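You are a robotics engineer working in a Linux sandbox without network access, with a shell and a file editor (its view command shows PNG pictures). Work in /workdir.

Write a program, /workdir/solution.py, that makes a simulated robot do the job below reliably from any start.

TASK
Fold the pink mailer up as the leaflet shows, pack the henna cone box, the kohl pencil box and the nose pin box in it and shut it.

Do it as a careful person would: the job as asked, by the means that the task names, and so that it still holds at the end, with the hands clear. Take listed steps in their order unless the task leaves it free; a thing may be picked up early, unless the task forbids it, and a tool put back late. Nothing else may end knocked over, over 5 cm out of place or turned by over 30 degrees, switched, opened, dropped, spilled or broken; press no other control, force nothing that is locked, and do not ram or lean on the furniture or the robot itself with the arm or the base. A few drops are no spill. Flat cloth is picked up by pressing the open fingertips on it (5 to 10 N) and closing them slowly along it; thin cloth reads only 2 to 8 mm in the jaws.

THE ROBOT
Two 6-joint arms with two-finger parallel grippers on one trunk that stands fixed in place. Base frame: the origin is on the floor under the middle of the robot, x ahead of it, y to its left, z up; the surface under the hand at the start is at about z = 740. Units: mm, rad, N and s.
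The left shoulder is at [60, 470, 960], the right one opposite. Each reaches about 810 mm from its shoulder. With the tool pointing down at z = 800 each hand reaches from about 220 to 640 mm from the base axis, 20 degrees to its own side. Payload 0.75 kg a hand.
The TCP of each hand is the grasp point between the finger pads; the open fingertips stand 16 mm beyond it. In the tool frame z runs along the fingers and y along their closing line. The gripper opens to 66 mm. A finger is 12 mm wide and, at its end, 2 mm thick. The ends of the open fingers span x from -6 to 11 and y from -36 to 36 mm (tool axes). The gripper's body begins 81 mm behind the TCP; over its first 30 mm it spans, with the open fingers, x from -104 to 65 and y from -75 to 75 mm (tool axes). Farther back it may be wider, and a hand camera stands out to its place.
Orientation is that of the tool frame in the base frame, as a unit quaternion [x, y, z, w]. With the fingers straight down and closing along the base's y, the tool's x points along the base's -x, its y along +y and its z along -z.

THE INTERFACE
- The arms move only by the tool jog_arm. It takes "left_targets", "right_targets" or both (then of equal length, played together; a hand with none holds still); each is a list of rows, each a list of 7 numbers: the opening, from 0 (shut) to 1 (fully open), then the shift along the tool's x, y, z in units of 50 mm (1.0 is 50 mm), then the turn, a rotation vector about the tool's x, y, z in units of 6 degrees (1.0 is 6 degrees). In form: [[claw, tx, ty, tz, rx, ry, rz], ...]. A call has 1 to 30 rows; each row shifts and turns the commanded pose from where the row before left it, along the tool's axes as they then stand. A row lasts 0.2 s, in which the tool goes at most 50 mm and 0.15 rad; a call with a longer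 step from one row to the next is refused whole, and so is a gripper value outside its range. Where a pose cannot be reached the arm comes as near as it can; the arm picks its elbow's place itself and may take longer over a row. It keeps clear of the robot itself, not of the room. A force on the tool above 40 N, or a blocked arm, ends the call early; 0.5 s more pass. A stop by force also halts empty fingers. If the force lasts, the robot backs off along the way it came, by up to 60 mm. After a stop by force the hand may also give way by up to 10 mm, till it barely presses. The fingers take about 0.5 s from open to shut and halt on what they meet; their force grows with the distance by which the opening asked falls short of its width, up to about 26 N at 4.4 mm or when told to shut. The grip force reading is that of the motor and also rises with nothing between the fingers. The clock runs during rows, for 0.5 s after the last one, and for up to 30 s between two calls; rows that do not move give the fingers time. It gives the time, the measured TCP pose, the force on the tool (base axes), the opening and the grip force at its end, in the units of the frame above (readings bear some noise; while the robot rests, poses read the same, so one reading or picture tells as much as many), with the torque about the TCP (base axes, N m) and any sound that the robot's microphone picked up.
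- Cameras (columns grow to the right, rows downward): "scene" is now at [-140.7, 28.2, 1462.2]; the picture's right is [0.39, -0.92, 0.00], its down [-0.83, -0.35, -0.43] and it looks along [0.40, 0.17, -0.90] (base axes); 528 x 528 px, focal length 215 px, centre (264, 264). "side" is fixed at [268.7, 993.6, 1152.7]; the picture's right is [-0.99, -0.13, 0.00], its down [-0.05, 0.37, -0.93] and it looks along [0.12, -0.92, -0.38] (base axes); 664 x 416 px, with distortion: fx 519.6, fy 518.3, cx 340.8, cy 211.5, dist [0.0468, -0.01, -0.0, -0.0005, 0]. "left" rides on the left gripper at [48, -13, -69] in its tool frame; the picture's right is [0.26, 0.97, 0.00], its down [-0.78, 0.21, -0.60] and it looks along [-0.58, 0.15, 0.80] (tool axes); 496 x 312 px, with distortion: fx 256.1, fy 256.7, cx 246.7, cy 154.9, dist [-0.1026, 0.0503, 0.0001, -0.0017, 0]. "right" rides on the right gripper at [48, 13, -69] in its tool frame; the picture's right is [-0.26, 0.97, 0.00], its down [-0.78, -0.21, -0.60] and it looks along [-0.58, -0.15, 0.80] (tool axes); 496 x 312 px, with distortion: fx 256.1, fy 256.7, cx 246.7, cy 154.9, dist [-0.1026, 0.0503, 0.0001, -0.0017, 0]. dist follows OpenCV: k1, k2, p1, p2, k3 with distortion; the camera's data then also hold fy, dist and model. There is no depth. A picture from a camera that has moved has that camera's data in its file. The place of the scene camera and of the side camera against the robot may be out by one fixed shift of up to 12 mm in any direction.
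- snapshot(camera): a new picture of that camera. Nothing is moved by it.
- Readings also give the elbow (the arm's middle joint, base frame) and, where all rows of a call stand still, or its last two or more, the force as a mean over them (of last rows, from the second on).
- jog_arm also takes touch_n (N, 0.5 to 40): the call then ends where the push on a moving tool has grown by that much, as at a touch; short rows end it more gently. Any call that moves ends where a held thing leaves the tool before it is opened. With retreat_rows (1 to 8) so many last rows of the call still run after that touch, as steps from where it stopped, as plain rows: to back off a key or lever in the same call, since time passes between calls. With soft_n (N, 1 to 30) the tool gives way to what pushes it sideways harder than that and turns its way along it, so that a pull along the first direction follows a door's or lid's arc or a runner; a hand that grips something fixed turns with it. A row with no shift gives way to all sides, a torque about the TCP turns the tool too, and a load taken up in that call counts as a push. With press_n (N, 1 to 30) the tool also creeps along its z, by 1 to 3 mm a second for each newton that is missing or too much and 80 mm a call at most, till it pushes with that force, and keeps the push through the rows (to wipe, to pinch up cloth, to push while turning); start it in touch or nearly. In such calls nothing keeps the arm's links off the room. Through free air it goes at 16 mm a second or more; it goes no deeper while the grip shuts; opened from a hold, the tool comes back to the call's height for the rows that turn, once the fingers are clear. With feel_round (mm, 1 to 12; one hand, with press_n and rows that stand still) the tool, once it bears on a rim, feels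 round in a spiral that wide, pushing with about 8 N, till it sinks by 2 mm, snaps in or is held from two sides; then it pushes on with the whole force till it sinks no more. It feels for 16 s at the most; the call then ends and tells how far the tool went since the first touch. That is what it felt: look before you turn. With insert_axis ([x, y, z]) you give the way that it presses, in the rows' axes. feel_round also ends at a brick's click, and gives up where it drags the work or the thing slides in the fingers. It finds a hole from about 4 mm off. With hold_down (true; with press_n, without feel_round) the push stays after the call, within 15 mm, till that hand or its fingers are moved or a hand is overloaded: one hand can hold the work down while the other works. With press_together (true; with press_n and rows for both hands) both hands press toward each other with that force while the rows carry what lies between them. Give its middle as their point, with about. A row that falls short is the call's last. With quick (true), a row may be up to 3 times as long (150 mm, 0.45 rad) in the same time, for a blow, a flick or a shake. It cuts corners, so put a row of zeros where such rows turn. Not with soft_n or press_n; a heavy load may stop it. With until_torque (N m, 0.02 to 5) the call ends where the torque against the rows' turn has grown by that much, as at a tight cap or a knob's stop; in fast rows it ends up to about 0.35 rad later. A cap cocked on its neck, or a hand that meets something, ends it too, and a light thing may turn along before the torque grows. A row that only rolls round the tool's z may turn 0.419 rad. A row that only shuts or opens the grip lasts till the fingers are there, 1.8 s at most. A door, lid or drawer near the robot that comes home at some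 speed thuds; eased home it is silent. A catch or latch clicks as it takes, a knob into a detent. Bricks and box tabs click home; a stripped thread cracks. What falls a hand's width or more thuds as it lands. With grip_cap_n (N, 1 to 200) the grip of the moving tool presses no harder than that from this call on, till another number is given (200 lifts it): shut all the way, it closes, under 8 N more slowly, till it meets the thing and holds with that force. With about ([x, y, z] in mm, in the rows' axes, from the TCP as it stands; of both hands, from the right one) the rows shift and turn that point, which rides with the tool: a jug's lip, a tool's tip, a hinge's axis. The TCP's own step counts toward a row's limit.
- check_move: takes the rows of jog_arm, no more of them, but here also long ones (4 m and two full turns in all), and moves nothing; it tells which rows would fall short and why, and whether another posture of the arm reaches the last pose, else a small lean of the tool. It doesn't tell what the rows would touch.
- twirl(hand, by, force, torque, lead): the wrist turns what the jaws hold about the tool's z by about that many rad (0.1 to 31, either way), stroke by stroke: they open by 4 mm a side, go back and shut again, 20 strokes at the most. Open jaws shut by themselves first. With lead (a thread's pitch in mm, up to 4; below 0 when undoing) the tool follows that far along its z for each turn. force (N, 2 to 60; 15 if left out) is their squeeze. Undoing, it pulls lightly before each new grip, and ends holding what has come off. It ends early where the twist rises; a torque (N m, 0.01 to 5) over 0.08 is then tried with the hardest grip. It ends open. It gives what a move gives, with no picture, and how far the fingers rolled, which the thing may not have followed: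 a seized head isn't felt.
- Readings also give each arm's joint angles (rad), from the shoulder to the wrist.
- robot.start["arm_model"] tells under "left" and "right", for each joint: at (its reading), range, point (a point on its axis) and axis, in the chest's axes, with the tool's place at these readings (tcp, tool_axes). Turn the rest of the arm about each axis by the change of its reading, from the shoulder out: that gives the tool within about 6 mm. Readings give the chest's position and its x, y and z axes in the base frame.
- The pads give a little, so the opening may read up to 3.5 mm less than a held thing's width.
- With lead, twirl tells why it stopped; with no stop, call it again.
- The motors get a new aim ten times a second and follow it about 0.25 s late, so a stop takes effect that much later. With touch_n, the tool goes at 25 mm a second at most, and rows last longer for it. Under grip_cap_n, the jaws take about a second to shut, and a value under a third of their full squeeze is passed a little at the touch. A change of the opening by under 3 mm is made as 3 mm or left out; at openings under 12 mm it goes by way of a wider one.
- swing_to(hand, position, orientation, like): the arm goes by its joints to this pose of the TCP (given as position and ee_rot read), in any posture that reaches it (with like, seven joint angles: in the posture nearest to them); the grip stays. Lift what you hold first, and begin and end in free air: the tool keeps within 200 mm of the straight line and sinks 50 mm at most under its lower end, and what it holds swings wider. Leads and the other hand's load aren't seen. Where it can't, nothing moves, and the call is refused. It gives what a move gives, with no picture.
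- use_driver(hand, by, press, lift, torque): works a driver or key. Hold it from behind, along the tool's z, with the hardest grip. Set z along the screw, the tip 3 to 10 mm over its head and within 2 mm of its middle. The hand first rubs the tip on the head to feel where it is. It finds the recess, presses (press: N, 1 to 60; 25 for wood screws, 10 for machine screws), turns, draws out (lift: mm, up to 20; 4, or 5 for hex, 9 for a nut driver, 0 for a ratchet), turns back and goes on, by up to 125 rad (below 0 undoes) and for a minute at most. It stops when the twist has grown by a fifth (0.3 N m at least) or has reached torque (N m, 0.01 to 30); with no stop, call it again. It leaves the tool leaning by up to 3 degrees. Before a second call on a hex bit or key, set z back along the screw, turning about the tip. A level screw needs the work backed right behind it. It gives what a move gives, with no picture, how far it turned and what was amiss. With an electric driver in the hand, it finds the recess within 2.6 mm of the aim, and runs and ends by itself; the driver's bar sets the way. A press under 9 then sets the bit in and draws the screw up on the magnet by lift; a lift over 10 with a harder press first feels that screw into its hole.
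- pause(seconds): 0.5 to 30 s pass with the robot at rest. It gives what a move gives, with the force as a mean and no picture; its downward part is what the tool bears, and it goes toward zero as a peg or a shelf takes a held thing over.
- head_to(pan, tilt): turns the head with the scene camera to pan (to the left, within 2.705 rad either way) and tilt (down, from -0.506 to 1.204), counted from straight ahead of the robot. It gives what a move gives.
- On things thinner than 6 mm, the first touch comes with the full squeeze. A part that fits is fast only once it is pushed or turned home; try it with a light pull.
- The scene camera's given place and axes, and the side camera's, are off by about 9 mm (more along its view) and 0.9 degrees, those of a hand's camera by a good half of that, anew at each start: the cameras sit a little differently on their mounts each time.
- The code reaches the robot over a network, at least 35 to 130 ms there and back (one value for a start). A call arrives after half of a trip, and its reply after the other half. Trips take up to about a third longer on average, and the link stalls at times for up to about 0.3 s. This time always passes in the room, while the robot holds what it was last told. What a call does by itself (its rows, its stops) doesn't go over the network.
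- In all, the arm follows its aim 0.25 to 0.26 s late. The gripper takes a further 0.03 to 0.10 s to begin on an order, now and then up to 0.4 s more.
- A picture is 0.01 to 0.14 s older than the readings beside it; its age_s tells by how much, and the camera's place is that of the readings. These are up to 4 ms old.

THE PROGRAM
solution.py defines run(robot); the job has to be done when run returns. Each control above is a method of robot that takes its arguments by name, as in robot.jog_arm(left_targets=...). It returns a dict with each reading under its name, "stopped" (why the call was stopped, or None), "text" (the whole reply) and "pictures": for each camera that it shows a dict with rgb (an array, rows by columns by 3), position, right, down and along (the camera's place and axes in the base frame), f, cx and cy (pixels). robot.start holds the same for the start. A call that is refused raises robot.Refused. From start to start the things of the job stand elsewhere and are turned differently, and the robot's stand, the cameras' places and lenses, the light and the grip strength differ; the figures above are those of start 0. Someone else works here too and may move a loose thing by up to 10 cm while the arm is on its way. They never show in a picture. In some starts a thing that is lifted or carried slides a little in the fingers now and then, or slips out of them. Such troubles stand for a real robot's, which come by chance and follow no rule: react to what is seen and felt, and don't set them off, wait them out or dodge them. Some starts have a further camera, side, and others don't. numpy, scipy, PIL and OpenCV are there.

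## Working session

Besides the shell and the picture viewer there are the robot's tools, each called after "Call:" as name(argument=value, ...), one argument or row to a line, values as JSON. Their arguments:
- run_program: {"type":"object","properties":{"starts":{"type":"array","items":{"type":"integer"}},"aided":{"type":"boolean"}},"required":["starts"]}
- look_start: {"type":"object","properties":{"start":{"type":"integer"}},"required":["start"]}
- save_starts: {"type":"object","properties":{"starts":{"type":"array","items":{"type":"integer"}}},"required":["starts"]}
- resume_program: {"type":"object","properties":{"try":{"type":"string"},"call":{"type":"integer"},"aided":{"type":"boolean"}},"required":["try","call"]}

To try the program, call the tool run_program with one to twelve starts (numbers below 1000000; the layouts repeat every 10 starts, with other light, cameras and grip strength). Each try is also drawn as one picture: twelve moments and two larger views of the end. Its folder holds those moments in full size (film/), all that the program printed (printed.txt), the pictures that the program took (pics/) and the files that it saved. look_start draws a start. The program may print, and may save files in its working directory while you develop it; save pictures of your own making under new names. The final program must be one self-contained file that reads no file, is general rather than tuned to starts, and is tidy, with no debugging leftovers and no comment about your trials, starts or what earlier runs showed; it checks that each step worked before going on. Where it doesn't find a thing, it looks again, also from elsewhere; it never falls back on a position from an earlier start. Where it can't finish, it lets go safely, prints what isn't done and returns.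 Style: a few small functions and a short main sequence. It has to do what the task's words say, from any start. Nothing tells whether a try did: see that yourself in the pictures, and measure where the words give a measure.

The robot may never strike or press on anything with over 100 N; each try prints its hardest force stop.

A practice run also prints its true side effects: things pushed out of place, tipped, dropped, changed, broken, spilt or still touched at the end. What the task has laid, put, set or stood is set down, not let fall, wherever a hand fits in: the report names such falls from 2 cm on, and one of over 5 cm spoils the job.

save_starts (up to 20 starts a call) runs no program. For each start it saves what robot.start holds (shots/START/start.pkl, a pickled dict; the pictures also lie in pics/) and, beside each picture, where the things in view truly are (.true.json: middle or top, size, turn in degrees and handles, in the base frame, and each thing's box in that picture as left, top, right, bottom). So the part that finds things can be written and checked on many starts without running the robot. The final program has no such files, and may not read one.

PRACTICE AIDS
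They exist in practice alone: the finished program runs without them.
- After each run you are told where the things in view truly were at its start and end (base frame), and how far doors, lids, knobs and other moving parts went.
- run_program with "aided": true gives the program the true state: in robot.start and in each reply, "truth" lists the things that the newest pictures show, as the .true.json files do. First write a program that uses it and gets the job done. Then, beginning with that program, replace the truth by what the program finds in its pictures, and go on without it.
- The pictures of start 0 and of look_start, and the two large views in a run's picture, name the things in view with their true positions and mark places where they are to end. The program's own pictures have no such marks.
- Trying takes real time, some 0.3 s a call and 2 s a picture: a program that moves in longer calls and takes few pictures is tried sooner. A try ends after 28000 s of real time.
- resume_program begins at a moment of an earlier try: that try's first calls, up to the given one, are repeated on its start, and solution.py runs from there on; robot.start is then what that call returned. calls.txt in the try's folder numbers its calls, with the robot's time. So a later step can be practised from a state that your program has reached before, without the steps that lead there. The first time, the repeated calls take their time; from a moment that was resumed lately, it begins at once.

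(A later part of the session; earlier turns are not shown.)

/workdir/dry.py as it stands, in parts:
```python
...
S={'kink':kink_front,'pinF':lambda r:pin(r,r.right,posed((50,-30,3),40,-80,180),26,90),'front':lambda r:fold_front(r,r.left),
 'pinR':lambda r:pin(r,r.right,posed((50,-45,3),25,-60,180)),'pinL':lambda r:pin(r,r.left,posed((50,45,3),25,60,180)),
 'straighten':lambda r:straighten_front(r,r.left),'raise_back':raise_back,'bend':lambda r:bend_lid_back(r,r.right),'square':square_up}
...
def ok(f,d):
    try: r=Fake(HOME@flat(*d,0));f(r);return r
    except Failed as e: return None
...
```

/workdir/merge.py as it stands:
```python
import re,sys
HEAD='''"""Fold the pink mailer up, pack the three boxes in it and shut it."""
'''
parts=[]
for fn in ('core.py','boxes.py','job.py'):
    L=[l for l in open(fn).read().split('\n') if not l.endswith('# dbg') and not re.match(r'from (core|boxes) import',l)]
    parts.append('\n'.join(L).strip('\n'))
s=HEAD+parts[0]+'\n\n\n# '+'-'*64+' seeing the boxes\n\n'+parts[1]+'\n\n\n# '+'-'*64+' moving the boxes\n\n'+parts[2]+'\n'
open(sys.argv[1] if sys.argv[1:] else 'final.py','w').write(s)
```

Call:
resume_program(
  try="090_start73",
  call=1145,
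  aided=true,
)

```text
start 73: the program ran to its end; ended at 2404 s after 161 calls; force stops 0; side effects: none; picture: runs/093_start73/film.png
truly, at the start (base frame, mm): pink mailer middle [340.0, -124.0, 741.0], turned -73.0 degrees; henna cone box middle [592.0, 347.0, 749.0], turned 103.0 degrees; pink mailer inside top [344.0, -123.0, 743.0], turned -73.0 degrees; kohl pencil box middle [602.0, -350.0, 748.0], turned -88.0 degrees; nose pin box middle [503.0, -296.0, 749.0], turned 0.0 degrees; pink mailer right wall top middle [389.0, -281.0, 741.0], turned to 0.0 degrees (shut 90.0, open 0.0); pink mailer right outer wall middle [379.0, -248.0, 741.0], turned to -0.0 degrees (shut 90.0, open 0.0); pink mailer left inner wall middle [280.0, 66.0, 741.0], turned to 0.0 degrees (shut 90.0, open 0.0); pink mailer right inner wall middle [400.0, -314.0, 741.0], turned to 0.0 degrees (shut 90.0, open 0.0); pink mailer left wall top middle [290.0, 33.0, 741.0], turned to 0.0 degrees (shut 90.0, open 0.0); pink mailer right front ear middle [293.0, -264.0, 741.0], turned to -0.0 degrees (shut 90.0, open 0.0); pink mailer left outer wall middle [301.0, 0.0, 741.0], turned to -0.0 degrees (shut 90.0, open 0.0); pink mailer right back ear middle [459.0, -212.0, 741.0], turned to 0.0 degrees (shut 90.0, open 0.0); pink mailer left front ear middle [221.0, -36.0, 741.0], turned to -0.0 degrees (shut 90.0, open 0.0); pink mailer left back ear middle [386.0, 16.0, 741.0], turned to 0.0 degrees (shut 90.0, open 0.0); pink mailer front wall middle [256.0, -150.0, 741.0], turned to 0.0 degrees (shut 90.0, open 0.0)
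truly, at the end (base frame, mm): pink mailer middle [336.0, 19.0, 741.0], turned -90.0 degrees; henna cone box middle [333.0, 20.0, 752.0], turned -91.0 degrees; pink mailer inside top [340.0, 19.0, 743.0], turned -90.0 degrees; kohl pencil box middle [331.0, 17.0, 769.0], turned -90.0 degrees; nose pin box middle [336.0, 13.0, 786.0], turned -92.0 degrees; pink mailer left lid wing middle [342.0, 107.0, 838.0], turned to 88.5 degrees (shut 90.0, open 0.0); pink mailer right lid wing middle [343.0, -68.0, 838.0], turned to 90.0 degrees (shut 90.0, open 0.0); pink mailer left wall top middle [335.0, 115.0, 804.0], turned to 90.8 degrees (shut 90.0, open 0.0); pink mailer right wall top middle [336.0, -76.0, 804.0], turned to 91.9 degrees (shut 90.0, open 0.0); pink mailer left outer wall middle [335.0, 118.0, 773.0], turned to 89.6 degrees (shut 90.0, open 0.0); pink mailer left inner wall middle [335.0, 111.0, 773.0], turned to 88.6 degrees (shut 90.0, open 0.0); pink mailer right outer wall middle [336.0, -79.0, 773.0], turned to 89.6 degrees (shut 90.0, open 0.0); pink mailer left front ear middle [304.0, 114.0, 772.0], turned to 89.5 degrees (shut 90.0, open 0.0); pink mailer right front ear middle [305.0, -76.0, 772.0], turned to 89.5 degrees (shut 90.0, open 0.0); pink mailer right inner wall middle [336.0, -72.0, 773.0], turned to 87.5 degrees (shut 90.0, open 0.0); pink mailer tuck flap middle [304.0, 19.0, 893.0], turned to 64.2 degrees (shut 90.0, open 0.0)
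truly, parts that move: pink mailer right wall top turns from 90 (shut) to 0 (open) degrees: 0 at the start, 0 to 92.4 on the way, 91.9 at the end; pink mailer right outer wall turns from 90 (shut) to 0 (open) degrees: -0 at the start, -0 to 90.4 on the way, 89.6 at the end; pink mailer left inner wall turns from 90 (shut) to 0 (open) degrees: 0 at the start, 0 to 88.6 on the way, 88.6 at the end; pink mailer right inner wall turns from 90 (shut) to 0 (open) degrees: 0 at the start, 0 to 87.5 on the way, 87.5 at the end; pink mailer left wall top turns from 90 (shut) to 0 (open) degrees: 0 at the start, 0 to 91.2 on the way, 90.8 at the end; pink mailer right front ear turns from 90 (shut) to 0 (open) degrees: -0 at the start, -0 to 90 on the way, 89.5 at the end; pink mailer left outer wall turns from 90 (shut) to 0 (open) degrees: -0 at the start, -0 to 90.4 on the way, 89.6 at the end; pink mailer right back ear turns from 90 (shut) to 0 (open) degrees: 0 at the start, 0 to 0 on the way, 0 at the end
B [ -1.5 -92.8  74. ] => [ -5.1 -93.6  68.5] [ 1.7  0.8 21.6]
C [  0.9 -91.8  78.3] [ -0.2 -91.5  77.5] [  1.  -93.9  77. ] => [ -11.3 -105.7   43.7] [ 0.9 -0.8  1.9]
B [ -1.8 -94.3  73.2] => [ -2.  -96.4  67.2] [ 0.9 -0.4 22.4]
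C [  1.4 -90.6  78.5] [  1.3 -93.4  79.3] [ -1.5 -91.2  77.9] => [ -5.7 -94.4  67.8] [ 1.9  2.6 22.8]
B [ -0.9 -94.   73.8] => [ -5.5 -93.6  68.8] [ 1.4  1.5 20.9]
C [  1.2 -90.8  78. ] [  1.5 -93.8  78.7] [ -0.7 -92.3  78.6] => [ -7.4 -94.3  68.1] [ 0.2  1.9 21.2]
B [  0.2 -93.8  73.8] => [ -3.5 -96.8  65.9] [ 1.9  1.3 18.6]
C [  0.3 -91.4  77.3] [  2.1 -93.   78.4] => [ -12.2 -104.7   44.6] [0.4 0.5 0.9]
B [ -2.8 -92.8  74.2] => [ -5.2 -93.9  68.3] [ 0.8  0.6 22.3]
C [  2.  -91.   80.8] [  2.5 -93.2  75.4] [ -3.4 -91.2  79.7] => [ -9.  -95.1  67.3] [ 2.   0.2 21.6]
B [ -0.5 -93.1  73. ] => [ -5.3 -94.2  67.9] [ 1.6  2.  26. ]
C [  0.7 -91.   79.4] [  1.1 -93.3  78.3] [ -1.1 -92.9  79.6] => [ -7.9 -96.2  65.6] [ 1.5 -1.6 20.1]
```

```bash
cd /workdir && for s in 086_start40 086_start43 087_start55 087_start57; do grep "square_up" runs/$s/trace.txt | grep -v "park" | tail -5 | head -4 | cut -c1-100; echo; done; for d in runs/08[67]_*; do echo -n "${d#runs/} "; grep -h "^felt" $d/log.txt | sed 's/.*seen \[ *\([0-9]*\).*/\1/' | tr '\n' ' '; echo; done; python - <<'EOF'
from dry import *
for n in ('raise_lid','crease_flap','lower_lid','tuck_flap','square','wingL-44','wingR-44','wingL-60','wingR-60'):
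    print(n,[dx for dx in range(-70,61,10) if ok(S[n],(dx,0,0))])
EOF
```

```text
1880.7 hold_top.square_up:360 lr 6 104 52 F-4,6,3 g66 | 2 -99 50 F-3,-7,3 g66 |   
1882.2 hold_top.square_up:360 lr 21 100 49 F-3,9,4 g66 | 20 -102 48 F-3,-8,2 g66 |   
1884.6 hold_top.square_up:361 l 21 124 50 F3,-2,-4 g66 | 19 -100 49 F-2,-3,4 g66 |   
1886.7 hold_top.square_up:363 lr 22 125 114 F5,-2,-3 g66 | 16 -128 106 F4,1,-4 g66 |   

2033.2 hold_top.square_up:360 lr 2 101 50 F-2,8,3 g66 | 3 -102 49 F-2,-9,3 g66 |   
2034.8 hold_top.square_up:360 lr 17 99 50 F-3,7,4 g66 | 16 -104 48 F-4,-8,2 g66 |   
2037.1 hold_top.square_up:361 l 13 124 49 F4,-2,-4 g66 | 16 -101 49 F-3,-3,3 g66 |   
2039.2 hold_top.square_up:363 lr 14 125 109 F4,-2,-4 g66 | 12 -128 109 F3,2,-3 g66 |   

1926.2 hold_top.square_up:360 lr 15 100 55 F-2,17,3 g66 | 5 -102 48 F-3,-18,2 g66 |   
1928.1 hold_top.square_up:360 lr 31 95 55 F-4,12,2 g66 | 28 -106 50 F-3,-12,2 g66 |   
1930.3 hold_top.square_up:361 l 27 116 55 F3,-3,-4 g66 | 25 -102 52 F-3,-3,1 g66 |   
1932.3 hold_top.square_up:363 lr 26 118 114 F3,-1,-3 g66 | 22 -130 108 F2,1,-2 g66 |   

2045.1 hold_top.square_up:360 lr -7 102 47 F-3,10,2 g66 | 6 -102 51 F-3,-10,2 g66 |   
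2046.5 hold_top.square_up:360 lr -11 98 47 F-3,8,3 g66 | -8 -106 45 F3,-4,-4 g66 |   
2049.0 hold_top.square_up:361 l -11 122 49 F3,-2,-4 g66 | -11 -103 46 F3,1,-4 g66 |   
2051.0 hold_top.square_up:363 lr -8 123 109 F3,-2,-4 g66 | -13 -131 107 F3,1,-4 g66 |   

086_start40 350 350 350 350 352 351 351 351 
086_start41 359 359 360 359 360 363 363 
086_start43 348 348 353 353 354 352 
086_start44 
086_start45 
086_start46 352 354 352 352 356 355 
086_start47 356 356 357 357 357 356 356 364 364 
086_start48 
086_start49 356 357 361 359 360 359 360 
086_start52 358 358 362 361 363 363 363 363 
087_start44 366 367 369 370 369 369 
087_start45 360 361 360 359 360 361 360 
087_start48 355 355 360 360 360 364 365 365 363 367 
087_start50 362 365 359 360 360 373 371 
087_start51 361 365 363 362 362 361 363 
087_start53 359 360 356 356 355 366 365 
087_start54 366 363 361 361 377 377 
087_start55 357 359 360 358 350 350 349 349 
087_start56 355 356 358 356 357 357 
087_start57 371 374 379 379 380 377 
087_start58 376 377 
087_start59 356 357 358 358 359 358 
raise_lid [-70, -60, -50, -40, -30, -20, -10, 0, 10, 20, 30, 40, 50, 60]
crease_flap [-70, -60, -50, -40, -30, -20, -10, 0, 10, 20]
lower_lid [-70, -60, -50, -40, -30, -20, -10, 0, 10, 20, 30, 40, 50, 60]
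tuck_flap [-70, -60, -50, -40, -30, -20, -10, 0, 10, 20, 30, 40, 50, 60]
square [-70, -60, -50, -40, -30, -20, -10, 0, 10, 20, 30, 40, 50, 60]
wingL-44 [-70, -60, -50, -40, -30, -20, -10, 0, 10, 20, 30, 40, 50, 60]
wingR-44 [-70, -60, -50, -40, -30, -20, -10, 0, 10, 20, 30, 40, 50, 60]
wingL-60 [-70, -60, -50, -40, -30, -20, -10, 0, 10, 20, 30, 40, 50, 60]
wingR-60 [-70, -60, -50, -40, -30, -20, -10, 0, 10, 20, 30, 40, 50, 60]
```

```bash
cd /workdir && cp sol_091.py solution.py && python merge.py /tmp/m.py && diff /tmp/m.py sol_091.py && wc -l solution.py && cat job.py
```

```text
1780 solution.py
from boxes import *


def lean(degrees, towards):
    """The way the fingers point when the hand leans by so much towards that compass direction."""
    return -turn((0, 0, 1), towards) @ turn((0, 1, 0), degrees)[:, 2]


def posed(p, tilt, towards, roll=0):
    """The hand leaning by tilt towards a compass direction; unrolled, its camera is on its lower side."""
    R = turn((0, 0, 1), towards) @ turn((0, 1, 0), tilt) @ np.diag([1, -1, -1]) @ turn((0, 0, 1), roll)
    return frame(R, p)


def clear_of_body(tip):
    """Whether the hand keeps off the edge of the plate on which the arms stand."""
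    x, _, z = carry(tip, HAND_CORNERS).T
    return np.hypot(np.maximum(x - 168, 0), np.maximum(z - 835, 0)).min() > 22


def within_reach(arm, tip, rise=100):
    q = arm.solve(above(tip, rise), arm.zero, anew=True) if clear_of_body(tip) else None
    return q is not None and abs(q[5]) < 2.6 and q[4] > 0.25 and arm.solve(tip, q) is not None


def facing(arm, place):
    """A level frame at this place, with its x towards the arm's shoulder."""
    x, y, z = place[:3, 3]
    return flat(x, y, np.degrees(np.arctan2(arm.pivots[1][1] - y, arm.pivots[1][0] - x)), z)


def look_at(rig, arm, place):
    """A close picture of this place, or None if it is too far."""
    for tilt in (0, 10, -10, 20, -20, -30, -40, 30):
        tip = facing(arm, place) @ posed((0, 0, 0), tilt, 0) @ frame(p=(50, 0, -170))
        if within_reach(arm, tip, 0):
            rig.grip({arm: JAW}, rows=1, grip_cap_n=200)
            park(rig, rig.other(arm))
            rig.swing({arm: tip})
            return rig.look(arm)


def guesses(rig, name):
    """Places where the box may be, each with an arm to look there: where it was left, then where it shows."""
    if name in rig.places:
        yield rig.places[name]
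    for x, y in ((0, 0), (-30, 220), (110, -110)):
        rig.swing({arm: frame(p=(x, y * arm.side, 0)) @ parked(arm) for arm in rig.arms})
        found = [fit for arm in (None, *rig.arms) for fit in spot_box(rig.look(arm), name, TABLE, 30)]
        for _, place in sorted(found, key=lambda fit: fit[0]):
            yield rig.left if place[1, 3] > 0 else rig.right, place


def find_box(rig, name):
    """The arm that is over the box, and the box's frame."""
    for arm, place in guesses(rig, name):
        for _ in range(3):
            picture = look_at(rig, arm, place)
            found = spot_box(picture, name, place[2, 3], 5.5) if picture else []
            if not found:
                break
            before, place = place, found[0][1]
            if apart(before, place)[0] < 30:
                rig.places[name] = arm, place
                rig.box(name, place)  # dbg
                return arm, place
    raise Failed(f'the {name} is not to be found')


def grasps(size, most):
    """Fingertip frames for taking a box across its width, in its own frame, the most upright first."""
    leans = itertools.product(range(-most, most + 1, 12), (0, -7, 7) if most > 36 else (0,))
    for along, across in sorted(leans, key=lambda t: abs(t[0]) + 4 * abs(t[1])):
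        for yaw in (0, 180) + (90, 270) * (most > 36 and size[0] < JAW - 8):
            R = turn((0, 0, 1), yaw) @ turn((1, 0, 0), across) @ turn((0, 1, 0), along) @ hand((0, 0, 0))[:3, :3]
            yield frame(R, (4 * R[0, 2], 4 * R[1, 2], 5.5 + abs(along) / 20 + abs(across) / 3))


def plan_shift(arm, size, box, places, most=48):
    """A grasp on the box and the first of the places to which it can take it."""
    for grasp in grasps(size, most):
        for place in places if within_reach(arm, box @ grasp) else ():
            if within_reach(arm, place @ grasp):
                return grasp, place


def take(rig, arm, name, box, grasp):
    """Lift the box; tells whether it is in the hand."""
    tip, size = box @ grasp, BOXES[name][0]
    rig.swing({arm: above(tip, 100)})
    rig.move({arm: [above(tip, 28)]}, pace=20, exact=True)
    if lies_at(rig.look(arm), name, box):
        rig.grip({arm: min(JAW, abs(grasp[:3, 1]) @ size + 24)}, rows=2)
        rig.move({arm: [tip]}, pace=6)
        rig.grip({arm: 0}, rows=3, grip_cap_n=7)
        rig.carrying = arm.gap > 10
        print('grip', arm.gap, grasp[:3, 2])  # dbg
    rig.move({arm: [above(tip, 100)]}, pace=15)
    rig.carrying = rig.carrying and arm.gap > 10
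    return rig.carrying


def set_down(rig, arm, tip):
    if arm.gap < 10:
        raise Stopped('the box has slipped from the fingers')
    rig.move({arm: [above(tip, 10)]}, pace=10, exact=True)
    rig.move({arm: [tip]}, pace=4, free=False)
    rig.carrying = False
    rig.grip({arm: min(JAW, arm.gap + 9)}, rows=3, grip_cap_n=200)
    rig.move({arm: [above(tip, 100)]}, pace=12)


def withdraw(rig, arm):
    """After a move that was cut short: lower what the hand holds till it touches, let go and rise."""
    if rig.carrying and arm.gap > arm.opening + 10:
        down = arm.tip()[2, :3] * (TABLE - arm.tip()[2, 3]) / 30
        rig.jog({arm: [[0, *down / 50, 0, 0, 0]] * 30}, touch_n=8)
        rig.recover()
    opening, rig.carrying = min(JAW, arm.gap + 12) if rig.carrying else JAW, False
    rig.grip({arm: opening}, rows=3, grip_cap_n=200)
    rig.move({arm: [above(arm.tip(), max(10, TABLE + 120 - arm.tip()[2, 3]))]}, pace=10, free=False)


@contextlib.contextmanager
def guarded(rig, arm):
    """Take a move that is cut short as a try that has failed."""
    try:
        yield
    except Stopped as stop:
        print(f'The {arm.name} hand lets go to try again: {stop}')
        print('STOP', traceback.format_exc(limit=4).replace('\n', ' ')[-420:])  # dbg
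        withdraw(rig, arm)


def room(name, box, blank):
    """How far the box is from being in the way of the blank and of the hands that fold it."""
    hull = cv2.convexHull(np.float32(np.vstack([panel[3] for panel in PANELS.values()])))
    points = carry(box, np.r_[corners(BOXES[name][0])[::2], [(0, 0, 0)]])
    gaps = [-cv2.pointPolygonTest(hull, p[:2], True) - 25 * t for t in np.linspace(0, 1, 5)
            for p in carry(np.linalg.inv(between(blank, HOME, t)), points)]
    return min(*gaps, abs(box[1, 3] - HOME[1, 3]) - 240)


def free_places(rig, arm, name, box):
    """Places on bare table and out of the mailer's way, on the arm's side; the nearest to the box first."""
    size, picture, found = BOXES[name][0], rig.pictures[0], []
    area = list(itertools.product(np.linspace(-0.5, 0.5, 15), np.linspace(-0.5, 0.5, 9), [0])) * np.add(size, 50)
    bare = np.float32((picture.hsv[..., 1] < 0.25) & (picture.hsv[..., 2] > 0.5))
    places = [flat(x, y * arm.side, yaw) for x in range(270, 560, 15) for y in range(265, 540, 15) for yaw in (0, 90)]
    for place in sorted(places, key=lambda place: apart(place, box)[0]):
        if np.all(sample(bare, picture.pixels(carry(place, area))) > 0.5) and room(name, place, rig.base) > 30:
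            found += [place, place @ flat(0, 0, 180, 0)]
    return found[:60]


def rake(rig, arm, name, box):
    """Draw a box that is too far to be gripped towards the shoulder, with the fingertips behind it or else on it."""
    size, place = BOXES[name][0], facing(arm, box)
    depth = np.abs(place[:3, 0] @ box[:3, :3]) @ size / 2
    for (x, w), tilt in itertools.product(((-depth - 16, 9), (0, size[2] - 4)), range(16, 66, 4)):
        first, last = (place @ posed((x + pull, 0, w), tilt, 0) for pull in (0, 64))
        if within_reach(arm, first, 40):
            rig.grip({arm: 26}, rows=1)
            rig.swing({arm: above(first, 40)})
            rig.move({arm: [first, last, above(last, 60)]}, pace=8, free=False)
            rig.places[name] = arm, last @ np.linalg.inv(first) @ box
            return
    raise Failed(f'the {name} is out of reach')


def put_aside(rig, arm, name, box):
    plan = plan_shift(arm, BOXES[name][0], box, free_places(rig, arm, name, box))
    if plan is None:
        return rake(rig, arm, name, box)
    grasp, place = plan
    if take(rig, arm, name, box, grasp):
        rig.swing({arm: above(place @ grasp, 100)})
        rig.places[name] = arm, place
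        set_down(rig, arm, place @ grasp)


def clear_way(rig):
    """Put aside the boxes that lie on the blank or on its way to the place of work."""
    for name in BOXES:
        for _ in range(8):
            park(rig)
            blank = locate(rig)
            arm, box = find_box(rig, name)
            if room(name, box, blank) > 12:
                break
            with guarded(rig, arm):
                put_aside(rig, arm, name, box)
        else:
            raise Failed(f'the {name} is in the way')


def put_in(rig, arm, name, box, grasp, inside):
    if take(rig, arm, name, box, grasp):
        over = above(inside @ grasp, 100 - inside[2, 3])
        rig.swing({arm: rig.base @ frame(p=(-25, 235 * arm.side, 0)) @ over})
        rig.move({arm: [rig.base @ frame(p=(-10, 0, 0)) @ over]}, pace=20)
        rig.places[name] = arm, locate(rig) @ inside
        rig.move({arm: [above(rig.base @ over, -25)]}, pace=10, exact=True)
        set_down(rig, arm, rig.base @ inside @ grasp)


def pack_box(rig, name, level, most):
    """Lay the box along the middle of the mailer at this level, with the hand leaning by most degrees or less."""
    size = BOXES[name][0]
    for _ in range(8):
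        park(rig)
        mailer = locate(rig)
        arm, box = find_box(rig, name)
        if np.all(np.abs(carry(np.linalg.inv(mailer) @ box, corners(size))[:, :2]) < (46, 80)):
            return
        plan = plan_shift(arm, size, box, [mailer @ flat(0, 0, yaw, level) for yaw in (90, 270)], most)
        with guarded(rig, arm):
            if plan is None:
                put_aside(rig, arm, name, box)
            else:
                put_in(rig, arm, name, box, plan[0], np.linalg.inv(mailer) @ plan[1])
    raise Failed(f'the {name} is not in the mailer')


def pack(rig):
    level = CARD
    for name, most in zip(BOXES, (12, 24, 36)):
        pack_box(rig, name, level, most)
        level += BOXES[name][0][2]
    park(rig)


# ---------------------------------------------------------------- holding the mailer

def approach(rig, arm, spot, height):
    """Bring the hand over this spot of the mailer, wherever that lies by then; gives the spot's frame."""
    for _ in range(4):
        before = rig.base
        rig.swing({arm: above(before @ spot, height)})
        if near(before, locate(rig), 12):
            return rig.base @ spot
    raise Failed('the mailer does not lie still')


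def slide(rig, spots, force):
    """Take the mailer to the place of work under fingertips that press on these spots."""
    rig.move({arm: [arm.pressing(between(rig.base, HOME, t) @ spot, (0, 0, -force)) for t in np.linspace(0, 1, 10)]
              for arm, spot in spots.items()}, pace=8, free=False)
    for _ in range(2):
        lack = {arm: (HOME @ spot - arm.tip())[:3, 3] * (1, 1, 0) for arm, spot in spots.items()}
        rig.move({arm: [frame(p=lack[arm]) @ arm.tip(arm.goal)] for arm in spots}, pace=4, free=False)
    rig.base = HOME


def drag_spot(arm, blank):
    """A spot on this arm's side of the blank, well away from the slits in which a fingertip could catch."""
    for tilt, u in itertools.product((15, 30, 42), (25, 88, -25, 180, -88)):
        spot = posed((u, 122 * arm.side, 6), tilt, 100 * arm.side)
        way = [above(between(blank, HOME, t) @ spot, -25) for t in (0, 0.3, 0.6, 1)]
        if way[0][0, 3] > 295 and all(within_reach(arm, tip, 85) for tip in way):
            return spot
    raise Failed('the mailer is out of reach')


def drag(rig, blank):
    """Slide the flat blank to the place of work with both hands."""
    spots = {arm: drag_spot(arm, blank) for arm in rig.arms}
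    rig.grip({arm: 0 for arm in spots}, rows=1)
    rig.swing({arm: above(blank @ spot, 60) for arm, spot in spots.items()})
    rig.move({arm: [above(blank @ spot, 6)] for arm, spot in spots.items()}, exact=True)
    if near(blank, locate(rig), 15):
        rig.move({arm: [arm.pressing(rig.base @ spot, (0, 0, -10))] for arm, spot in spots.items()}, pace=3, free=False)
        slide(rig, spots, 10)
        blank = HOME
    for height, pace in ((12, 5), (60, 30)):
        rig.move({arm: [above(blank @ spot, height)] for arm, spot in spots.items()}, pace, free=False)
    rig.grip({arm: JAW for arm in spots}, rows=1)


def lay_out(rig):
    """Clear the blank, draw it to the place of work and calibrate there once more."""
    for _ in range(9):
        if not (rig.places and all(room(name, box, rig.base) > 0 for name, (_, box) in rig.places.items())):
            clear_way(rig)
        elif not near(rig.base, HOME, 9):
            drag(rig, rig.base)
        elif len(rig.surveys) == 1:
            survey(rig)
        else:
            return
        park(rig)
        locate(rig)
    raise Failed('the mailer could not be drawn to the place of work')


def press_down(rig, arm, force):
    tip = above(arm.pinned, 4)
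    rig.move({arm: [tip, arm.pressing(tip, (0, 0, -force))]}, pace=3, free=False)


def pin(rig, arm, spot, force=24, height=110):
    """Hold the mailer down with the open fingertips on this spot."""
    rig.grip({arm: JAW}, rows=1, grip_cap_n=200)
    for _ in range(4):
        arm.pinned = tip = approach(rig, arm, spot, height)
        rig.move({arm: [above(tip, 10)]}, exact=True)
        press_down(rig, arm, force)
        if near(tip, locate(rig) @ spot, 15):
            if near(rig.base, HOME, 30):
                return
            slide(rig, {arm: above(spot, 4)}, 12)
            arm.pinned = HOME @ spot
        unpin(rig, arm)
    raise Failed('the mailer cannot be held down')


def unpin(rig, arm, height=110):
    rig.move({arm: [above(arm.pinned, 14)]}, pace=5, free=False)
    rig.move({arm: [above(arm.pinned, height)]})


def astride(s, v, w, tilt=0, gap=0, u=0, back=0):
    """The hand across a side wall, its inner fingertip v from the middle at the height w.

    It leans outwards by tilt and towards the robot by back; a gap below 0 places the outer fingertip."""
    tip = hand((u, s * v, w), lean(tilt, 90 * s)) @ frame(turn((0, -1, 0), back))
    return tip @ frame(p=(0, s * gap / 2, 0))


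@contextlib.contextmanager
def hold_side(rig, arm):
    """Pinch a finished side wall and press it down on the table."""
    rig.grip({arm: 34}, rows=1, grip_cap_n=200)
    tip = approach(rig, arm, astride(arm.side, 95, 36, u=-11, back=30), 70)
    rig.move({arm: [above(tip, 40), tip]}, pace=12)
    rig.grip({arm: 0}, rows=3)
    if arm.gap < 4:
        raise Failed('a side wall is not between the fingers')
    rig.bear(arm, (0, 0, -14))
    yield
    let_go(rig, arm)
    park(rig)


def sideways(arm, v, w):
    """The open hand pointing at its side wall, with the fingertips level."""
    return posed((0, v * arm.side, w), 71, 90 * arm.side)


def square_up(rig):
    """Take the folded mailer between the fingertips of both hands, and set it straight at the place of work.

    Its frame is then known by the right hand's touch."""
< truncated lines 356-607 >
...nner, tilt, x=42, gap=28):
    """The hand with its outer finger behind a side wall's free end, x from its crease, at these angles."""
    s = arm.side
    angles = {('outer', s): outer, ('top', s): inner / 2, ('inner', s): inner / 2}
    _, v, w = carry(folded(('inner', s), angles), (0, s * (168 + x), -1))
    return rig.base @ astride(s, s * v, w, tilt, -gap)


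def raise_side(rig, arm):
    """Take a side wall by its free end, lying or already bent up, and draw it upright."""
    s, outer = arm.side, rig.angles.get(('outer', arm.side), 0)

    def held(a):
        return rig.base @ astride(s, 98.3 + 66 * np.cos(np.radians(a)), 30 + 61 * np.sin(np.radians(a)))
    if outer < 15:
        stand_up(rig, arm, crease(0, 164.5 * s, 90 * s), 65.7, -s, {('outer', s): 5, ('top', s): 18, ('inner', s): 68})
        rig.grip({arm: 16}, rows=2)
        rig.move({arm: [held(0)]}, pace=5, free=False)
    else:
        inner = rig.fitted['top', s] + rig.fitted['inner', s]
        far, close = (behind_side(rig, arm, outer, inner, np.clip(90 - outer - inner, 0, 55), x, 0) for x in (110, 20))
        rig.grip({arm: JAW}, rows=1, grip_cap_n=200)
        rig.swing({arm: far})
        rig.move({arm: [close]}, pace=12, free=False)
    rig.grip({arm: 0}, rows=3, grip_cap_n=12)
    rig.push(arm, [held(a) for a in np.linspace(min(outer + 15, 90), 90, 6)], pace=6)
    rig.grip({arm: 14}, rows=2)


def crease_side(rig, arm):
    """Raise a side wall, and bend it inwards at all its creases."""
    def at(*key):
        return behind_side(rig, arm, *key)
    raise_side(rig, arm)
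    rig.move({arm: [(at(90, 5, 3, 28), 28)]}, pace=4, free=False)
    rig.push(arm, [at(90, *k) for k in ((20, 10, 32), (40, 20, 37), (60, 30), (82, 40), (105, 30), (125, 20))], pace=6)
    set_crease(rig)
    rig.move({arm: [at(85, 110, 25), at(70, 95, 30), at(55, 80, 30), at(45, 70, 30)]}, pace=8, free=False)
    rig.move({arm: [above(arm.tip(arm.goal), 50)]})
    rig.angles['top', arm.side] = 7


def take_back_ear(rig):
    """Grip the right back ear, as a handle for the back wall; gives the hand's frame for each angle of that wall."""
    arm = rig.right
    for _ in range(3):
        def at(a, base=rig.base):
            p = carry(folded('back', {'back': a}), (101, -94.9, 34))
            return base @ posed(p, np.interp(a, (66, 100), (3, 43)), 180, 180)
        rig.grip({arm: 40}, rows=1, grip_cap_n=200)
        rig.swing({arm: above(at(0), 70)})
        rig.move({arm: [at(0)]}, pace=15)
        rig.grip({arm: 0}, rows=3, grip_cap_n=12)
        if arm.gap > 0.5:
            return at
        let_go(rig, arm)
        locate(rig)
    raise Failed('the back ear is not between the fingers')


def raise_back(rig):
    """Raise the back wall by its ear; the right hand keeps it up and holds the mailer down."""
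    left, right = rig.arms
    pin(rig, left, posed((6, 25, 3), 15, 180, 180), height=120)
    at = take_back_ear(rig)
    rig.push(right, [at(a) for a in (10, 20, 30, 40, 50, 60, 66, 66)], pace=6, stride=3)
    rig.grip({right: 0}, rows=3, grip_cap_n=200)
    rig.move({right: [right.pressing(at(66), (0, 0, -14))]}, pace=3, free=False)
    unpin(rig, left, 75)
    rig.move({left: [frame(p=(0, 25, 140)) @ left.pinned]})
    park(rig, left)
    for angles in ((75, 83), (92,), (100,)):
        rig.move({right: [right.pressing(at(a), (0, 0, -14)) for a in angles]}, pace=5, free=False)
    rig.angles['lid'] = -1
    if not stands(rig, {'back': 88}):
        raise Failed('the back wall is not up')


def close_side(rig, arm):
    """Roll a side wall in over the ears, and keep it pinched."""
    s, rig.clicked = arm.side, False
    keys = path([(147, 84, 212, 10), (111, 93, 174, 14), (70, 87, 131, 21), (58, 77, 104, 24), (57, 68, 100, 18),
                 (59, 52, 100, 8), (65, 39, 100, 2), (75, 33, 100, 0), (89, 31, 100, 0)], 2)

    def at(inner, w, outer, tilt):
        gap = min(JAW, (outer - inner) / np.cos(np.radians(tilt)))
        return rig.base @ astride(s, inner, w, tilt, gap, -11, 30), gap
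    for _ in range(3):
        with guarded(rig, arm):
            rig.grip({arm: JAW}, rows=1, grip_cap_n=200)
            rig.swing({arm: above(at(*keys[0])[0], 45)})
            rig.move({arm: [at(*keys[0])]})
            rig.push(arm, [at(*key) for key in keys[1:]], pace=5, stride=1)
            rig.grip({arm: 0})
            rig.peek('closed')  # dbg
            if not 5 < arm.gap < 18:
                raise Stopped('the side wall is caught')
            return rig.angles.update({('outer', s): 90, ('top', s): 55, ('inner', s): 123,
                                      ('front ear', s): 90, ('back ear', s): 90})
        locate(rig)
    raise Failed(f'the {arm.name} side wall does not close')


def bend_lid_back(rig, arm):
    """Crease the lid backwards, out of the hands' way."""
    def at(a):
        p = carry(folded('lid', {'back': 90, 'lid': -a}), (211.6, -45, CARD + 2))
        return rig.base @ posed(p, np.interp(a, (0, 80), (44, 25)), np.interp(a, (0, 80), (-165, -135)))
    rig.grip({arm: 0}, rows=1)
    rig.swing({arm: frame(p=(-15, 0, 0)) @ at(-12)})
    rig.move({arm: [at(a) for a in range(-10, 101, 10)]}, pace=12, free=False)
    set_crease(rig)
    rig.move({arm: [at(a) for a in range(90, 29, -10)]}, pace=15, free=False)


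def press_top(rig, arm, most=35):
    """Press on the top of the side wall that the other hand pinches, with the flank of the shut fingers."""
    other, s = rig.other(arm), -arm.side
    rig.grip({arm: 0}, rows=1, grip_cap_n=200)
    rig.bear(other, (0, 0, -18))
    wall = carry(np.linalg.inv(rig.base), other.tip()[:3, 3])[1]

    def at(beyond, w):
        return rig.base @ posed((15, wall + s * beyond, w), 68, -90 * s, -96 * s)
    rig.swing({arm: at(-75, 150)})
    rig.move({arm: [at(-35, 88), at(11, 80)]}, pace=10, exact=True)
    rig.move({arm: [at(11, 68)]}, pace=3, free=False)
    rig.grip({other: 0}, rows=2, grip_cap_n=10)
    with contextlib.suppress(Stopped):
        for force in (20, 28, 34, 39, 43, 47, 50, 53, 56):
            rig.bear(arm, force * np.array([0.13, 0.22 * s, -1]))
            if arm.force[2] > (31 if rig.clicked else most) or s * (arm.tip() - other.tip())[1, 3] < 4:
                break
        rig.move({arm: [at(11, 72)]}, pace=3, free=False)
    rig.peek(f'press{force} {rig.clicked}'); print('presser', *[carry(np.linalg.inv(rig.base), a.tip()[:3, 3]) for a in (arm, other)], round(wall, 1))  # dbg
    rig.move({arm: [at(11, 84)]}, pace=3, free=False)
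    rig.move({arm: [at(-75, 150)]}, pace=15)
    rig.grip({other: 0}, rows=2, grip_cap_n=200)


def latch_side(rig, arm):
    """Have the other hand press the side wall that this one pinches, till its tabs click into the base."""
    for most in (35, 42, 42):
        press_top(rig, rig.other(arm), most)
        rig.angles.update({('top', arm.side): 87, ('inner', arm.side): 93, 'front': 88})
        locate(rig)
        if rig.clicked:
            return
    raise Failed(f'the tabs of the {arm.name} side wall do not click')


def fold_walls(rig):
    left, right = rig.arms
    pin(rig, right, posed((40, -40, 3), 25, -60, 180))
    achieve(rig, crease_side, left, {('outer', 1): 48, ('inner', 1): 65}, 13)
    achieve(rig, straighten_front, left, {'front': 84})
    park(rig, left)
    unpin(rig, right)
    park(rig)
    rig.mark('prep')  # dbg
    raise_back(rig)
    close_side(rig, left)
    let_go(rig, right)
    locate(rig)
    achieve(rig, bend_lid_back, right, {'lid': -51})
    latch_side(rig, left)
    rig.mark('left')  # dbg
    achieve(rig, crease_side, right, {('outer', -1): 46, ('inner', -1): 61}, 13)
    close_side(rig, right)
    let_go(rig, left)
    park(rig, left)
    locate(rig)
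    latch_side(rig, right)
    let_go(rig, right)
    park(rig)
    for arm in rig.arms:
        with hold_side(rig, arm):
            press_top(rig, rig.other(arm))
    if not stands(rig, {('outer', 1): 90, ('outer', -1): 90, 'back': 90, 'front': 90}):
        raise Failed('the walls have sprung open')


# ---------------------------------------------------------------- the lid

def fold_wing(rig, arm):
    """Turn a wing of the lid up between loose fingers, then squeeze it over from the side."""
    s = arm.side
    lid = locate(rig) @ folded('lid', rig.fitted)

    def around(a, r=14):
        out = polar(1, a) - polar(0, a)
        return lid @ crease(176, 86.9 * s, 90 * s) @ hand(polar(r, a), -out - (skew * s, 0, 0), (-s, 0, 0))

    def across(y, z, tilt, gap):
        tip = by_finger(hand((0, y, z), lean(90 - tilt, 90), (-s, 0, 0)), (0, 0, 1), gap)
        return lid @ crease(186, 86.9 * s, 90 * s) @ tip, gap
    for skew in (0.6, 0.5, 0.4, 0.3, 0.2, 0.1, 0):
        if all(within_reach(arm, frame(p=(6, 0, 0)) @ around(a), 0) for a in (0, 105)):
            break
    rig.grip({arm: 44}, rows=1, grip_cap_n=200)
    rig.swing({arm: above(around(0, 80), 70)})
    if rig.fitted['wing', s] < 30:
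        rig.move({arm: [around(0, 80), around(0)]}, pace=15)
        rig.grip({arm: 8}, rows=3)
        rig.move({arm: [around(a) for a in range(15, 106, 15)]}, pace=8, free=False)
        rig.robot.pause(seconds=2)
        rig.move({arm: [(around(a), 22) for a in (90, 70, 50)] + [around(50, 75)]}, pace=12, free=False)
    rig.move({arm: [(around(15, 90), 46), across(75, 25, 8, 46)]})
    for key in ((30, 25, 6, 46), (14, 33, 3, 48), (0, 37, 0, 48), (-16, 36, 0, 42), (-34, 33, 0, 35), (-56, 25, 0, 25)):
        rig.move({arm: [across(*key)]}, pace=6, free=False)
    set_crease(rig)
    rig.move({arm: [across(-56, 63.5, 0, JAW)]}, pace=6, free=False)
    rig.move({arm: [across(39, 63.5, 0, JAW), above(across(39, 63.5, 0, JAW)[0], 80)]}, pace=15)


def fold_wings(rig):
    for arm in rig.arms:
        square_up(rig)
        rig.angles['lid'] = -46
        achieve(rig, fold_wing, arm, {('wing', arm.side): 89}, 12, hold_side)


def behind_lid(rig, a):
    """The shut left hand behind the lid's edge, with the lid at the angle a."""
    p = carry(folded('lid', {'back': 90, 'lid': a}), (207.6, 62, np.interp(a, (0, 70), (-10, -4))))
    return rig.base @ posed(p, np.interp(a, (-20, 70), (78, 45)), 90)


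def raise_lid(rig, arm):
    first = behind_lid(rig, min(-64, rig.fitted['lid'] - 14))
    rig.grip({arm: 0}, rows=1)
    rig.swing({arm: above(first, 60) @ frame(p=(0, 0, -70))})
    rig.move({arm: [first @ frame(p=(0, 0, -60)), first]}, pace=20)
    rig.move({arm: [behind_lid(rig, a) for a in (*range(-50, 1, 10), 5)]}, pace=10, free=False)
    rig.move({arm: [behind_lid(rig, -15), frame(p=(0, 60, 40)) @ behind_lid(rig, -15)]}, pace=15, free=False)


def crease_flap(rig, arm):
    """Bend the tuck flap between loose fingers, which reach over its free edge."""
    def around(lid, flap, skew=16, r=8, v=-15):
        tip = hand((229.2 + r, v, CARD / 2), turn((0, 0, 1), skew) @ (-1, 0, 0), (0, 1, 0))
        return rig.base @ folded('flap', {'back': 90, 'lid': lid, 'flap': flap}) @ tip

    def over_edge(r):
        return frame(around(0, 0, 42)[:3, :3], around(rig.fitted['lid'], rig.fitted['flap'], 0, r, 20)[:3, 3])
    keys = [around(*key) for key in path([(-8, 0, 35), (-12, 25, 22), (-20, 55, 16), (-32, 88, 16), (-45, 122, 16)], 2)]
    rig.grip({arm: JAW}, rows=1)
    rig.swing({arm: over_edge(81)})
    rig.move({arm: [over_edge(38), around(-8, 0, 35, 38), keys[0]]}, pace=12, free=False)
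    rig.grip({arm: 7}, rows=3)
    rig.push(arm, keys[1:], pace=8, stride=1)
    set_crease(rig)
    rig.move({arm: [around(-22, 102), around(0, 82), (around(0, 68), 28)]}, pace=10, free=False)
    rig.move({arm: [around(0, 68, r=68)]}, pace=12, free=False)
    rig.move({arm: [frame(p=(0, 130, 0)) @ around(0, 68, r=68)]})


def lower_lid(rig, arm):
    """Crease the lid forwards, so that it rests half shut."""
    first = behind_lid(rig, -36)
    rig.grip({arm: 0}, rows=1)
    rig.swing({arm: first @ frame(p=(0, 0, -75))})
    rig.move({arm: [first]}, pace=20)
    rig.move({arm: [behind_lid(rig, a) for a in range(-30, 61, 10)]}, pace=10, free=False)
    rig.push(arm, [behind_lid(rig, a) for a in (66, 72)], pace=5, stride=1, settle=1)
    set_crease(rig)
    rig.move({arm: [behind_lid(rig, a) for a in range(60, 9, -10)]}, pace=15, free=False)
    rig.move({arm: [above(arm.tip(arm.goal), 25)]})


def tuck_flap(rig, arm):
    """With one finger on the lid, bend the flap under with the other, lead it behind the front wall and press."""
    def at(lid, flap=0):
        angles = {'back': 90, 'lid': lid, 'flap': flap}
        rear = carry(folded('lid', angles), (196.2, -25, -0.5))
        front = carry(folded('flap', angles), (262.2, -25, 0)) if flap else rear - (61, 0, 12)
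        tip = hand((rear + front) / 2, np.cross((0, 1, 0), rear - front), (0, 1, 0)) @ frame(turn((0, -1, 0), 22))
        return rig.base @ tip @ frame(p=(0, 0, -1)), np.linalg.norm(rear - front)
    keys = [at(*key) for key in path([(37, 62), (42, 80), (45, 96), (46, 110), (54, 111), (62, 111), (71, 108)], 2)]
    rig.grip({arm: keys[0][1]}, rows=1)
    rig.swing({arm: above(keys[0][0], 55)})
    rig.move({arm: keys[:1]}, pace=10)
    for k in range(1, len(keys), 4): rig.push(arm, keys[k:k + 4], pace=4, stride=1); rig.peek(f'flap{k}', names='lid flap')  # dbg
    keys = keys[:1]  # dbg
    rig.push(arm, keys[1:] + [at(a) for a in (72, 80, 86, 90, 92)], pace=4, stride=1)
    rig.bear(arm, (0, 0, -18))
    if arm.tip()[2, 3] > at(84)[0][2, 3]:
        raise Stopped('the lid does not go home')
    set_crease(rig)
    rig.move({arm: [at(80)]}, pace=5, free=False)
    rig.move({arm: [above(at(80)[0], 70)]})


def shut(rig):
    for step, wanted, slack in ((raise_lid, {'lid': -16}, 20), (crease_flap, {'flap': 66}, 25),
                                (lower_lid, {'lid': 33}, 20), (tuck_flap, {'lid': SHUT, 'flap': 90}, 12)):
        achieve(rig, step, rig.left, wanted, slack, hold_top)
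        rig.mark(step.__name__)  # dbg
    rig.robot.pause(seconds=3)
    if not stands(rig, {'lid': SHUT}, 12):
        raise Failed('the lid does not stay shut')


# ---------------------------------------------------------------- the job

STAGES = {'finding the mailer': get_ready,
          'laying it out': lay_out,
          'folding the front wall and the ears': fold_front_and_ears,
          'folding the back and side walls': fold_walls,
          'folding the wings': fold_wings,
          'packing the boxes': pack,
          'shutting the lid': shut}


def run(robot):
    rig = Rig(robot)
    for k, stage in enumerate(STAGES.values()):
        try:
            stage(rig)
            rig.mark(stage.__name__)  # dbg
        except (Failed, robot.Refused) as trouble:
            print(f"Stopped: {trouble}. Not done: {', '.join(list(STAGES)[k:])}.")
            print(traceback.format_exc()[-900:]); rig.peek('failed')  # dbg
            for arm in rig.arms:
                with contextlib.suppress(Failed, robot.Refused):
                    withdraw(rig, arm)
            return
    print('The mailer is folded, packed and shut.')
```

```bash
cd /workdir && sed -n 352,500p job.py
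```

```text
    Its frame is then known by the right hand's touch."""
    def both(base, v, height=0):
        return {arm: base @ sideways(arm, v, 52 + height) for arm in rig.arms}
    rig.grip({arm: JAW for arm in rig.arms}, rows=1, grip_cap_n=200)
    for _ in range(4):
        before = rig.base
        rig.swing(both(before, 122, 60))
        if near(before, locate(rig), 12):
            break
    for base, v, pace in ((rig.base, 122, 15), (rig.base, 97, 4), (HOME, 97, 4)):
        rig.move({arm: [tip] for arm, tip in both(base, v).items()}, pace, free=False)
    rig.move({rig.left: [both(HOME, 125)[rig.left]]}, pace=4, free=False)
    felt = rig.right.tip() @ np.linalg.inv(sideways(rig.right, 101.3, 0))
    rig.move({arm: [both(HOME, 125, height)[arm] for height in (0, 60)] for arm in rig.arms}, pace=15, free=False)
    park(rig)
    seen = locate(rig)
    rig.base = flat(seen[0, 3], felt[1, 3], heading(seen))
    print('felt', felt[:2, 3], round(heading(felt), 1), 'seen', seen[:2, 3], round(heading(seen), 1))  # dbg


@contextlib.contextmanager
def hold_top(rig, arm):
    """Press on the narrow top of a side wall, clear of the way of the wing."""
    aim = 92.5
    for _ in range(4):
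        square_up(rig)
        arm.pinned = rig.base @ sideways(arm, aim, 69)
        rig.swing({arm: rig.base @ sideways(arm, 125, 110)})
        rig.move({arm: [above(arm.pinned, 25), above(arm.pinned, 7)]}, pace=8, exact=True)
        press_down(rig, arm, 26)
        _, v, w = np.abs(carry(np.linalg.inv(rig.base), arm.tip()[:3, 3]))
        print('top', aim, carry(np.linalg.inv(rig.base), arm.tip()[:3, 3]), arm.force)  # dbg
        if abs(v - 93.6) < 2.2 and w > 60:
            break
        aim += np.clip(93.6 - v, -1.5, 1.5)
        leave_top(rig, arm)
    else:
        raise Failed('the mailer cannot be held down')
    yield
    print('top', carry(np.linalg.inv(rig.base), arm.tip()[:3, 3]), arm.force)  # dbg
    leave_top(rig, arm)


def leave_top(rig, arm):
    rig.move({arm: [above(arm.tip(), 14), rig.base @ sideways(arm, 125, 100)]}, pace=6, free=False)
    park(rig)


def let_go(rig, arm, height=70):
    rig.move({arm: [arm.tip()]}, pace=6, free=False)
    rig.grip({arm: 30}, rows=3, grip_cap_n=200)
    rig.move({arm: [above(arm.tip(), height)]}, pace=10)


# ---------------------------------------------------------------- front wall and ears

def stands(rig, wanted, slack=20):
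    """Look whether the hinges stand at about the wanted angles."""
    before = dict(rig.angles)
    rig.angles.update(wanted)
    locate(rig, before)
    found = {hinge: measure(rig, hinge) for hinge in wanted}
    amiss = {hinge: angle for hinge, angle in found.items() if abs(angle - wanted[hinge]) > slack}
    rig.angles.update(amiss)
    return not amiss


def achieve(rig, step, arm, wanted, slack=20, hold=None):
    """Do the step with this arm, while the other may hold the mailer, till the hinges stand at the wanted angles."""
    for _ in range(3):
        allowed = 5
        with hold(rig, rig.other(arm)) if hold else contextlib.nullcontext(), guarded(rig, arm):
            step(rig, arm)
            allowed = slack
        if stands(rig, wanted, allowed):
            return
    raise Failed(f"the {arm.name} hand could not {step.__name__.replace('_', ' ')}")


def set_crease(rig):
    """Card springs back less after it has been held bent for a while."""
    rig.robot.pause(seconds=4)
    rig.peek('over')  # dbg


def by_finger(tip, side, gap=JAW):
    """The hand's frame that puts the finger on that side where the tip frame has the middle."""
    return tip @ frame(p=(0, -np.sign(tip[:3, 1] @ side) * gap / 2, 0))


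def crease(u, v, towards):
    """A frame on a crease, with its y pointing out along the panel in that compass direction."""
    return flat(u, v, towards - 90, 0)


def polar(r, degrees, behind=0):
    """A place in a crease's frame, r along the raised panel and so far behind its middle."""
    return carry(frame(turn((1, 0, 0), degrees), (0, 0, CARD / 2)), (0, r, -behind))


def upright(p, camera, tilt=5.5, gap=JAW):
    """The hand astride a crease, leaning outwards by tilt, with its outer fingertip at p."""
    return by_finger(hand(p, lean(tilt, 90), (camera, 0, 0)), (0, 1, 0), gap)


def path(keys, steps):
    """Rows of numbers, with so many more filled in between each and the next."""
    keys = np.array(keys, float)
    return [a + (b - a) * k / steps for a, b in zip(keys, keys[1:]) for k in range(steps)] + [keys[-1]]


def hover(rig, arm, M, r, camera):
    """Open the hand and bring it over the free edge of the panel that reaches r from the crease M."""
    rig.grip({arm: JAW}, rows=2, grip_cap_n=200)
    rig.swing({arm: M @ upright((0, r + 5, 75), camera)})


def lift_edge(rig, arm, M, r, camera, squeeze, last):
    """Press one finger's pad against the edge of a lying panel and raise it; tells if it is still there."""
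    def at(v, w):
        return M @ upright((0, v, w), camera)
    hover(rig, arm, M, r, camera)
    rig.move({arm: [at(r + 5, 9)]})
    for w in range(0, -7, -1):
        rig.move({arm: [at(r + 5, w)]}, pace=2, free=False)
        if arm.force[2] > 4.5:
            break
    rig.grip({arm: 0}, rows=3, grip_cap_n=squeeze)
    rig.move({arm: [at(r + 5, 2)]}, pace=1.5, free=False)
    gaps = [arm.gap]  # dbg
    for a in range(9, last + 1, 9):
        way = [at(*polar(r, a + k)[1:] + (16 - 2 * squeeze, 0.5)) for k in (-6, -3, 0)]
        rig.move({arm: way}, pace=1.5 + a / 30, free=False)
        gaps.append(arm.gap)  # dbg
        if arm.gap < 6:
            break
    rig.grip({arm: 0}, rows=3)
    print('lift', w, *[round(g) for g in gaps], arm.gap)  # dbg
    return arm.gap > 1.2


def kink(rig, arm, place, r, camera, last=27):
    """Bend a flat panel a little, so that its edge stays clear of the table; tells whether it came up."""
    lifted = any(lift_edge(rig, arm, locate(rig) @ place, r, camera, squeeze, last) and arm.gap > 2
                 for squeeze in (5, 6.5, 5.5))
    if lifted:
        set_crease(rig)
    hover(rig, arm, rig.base @ place, r, camera)
```

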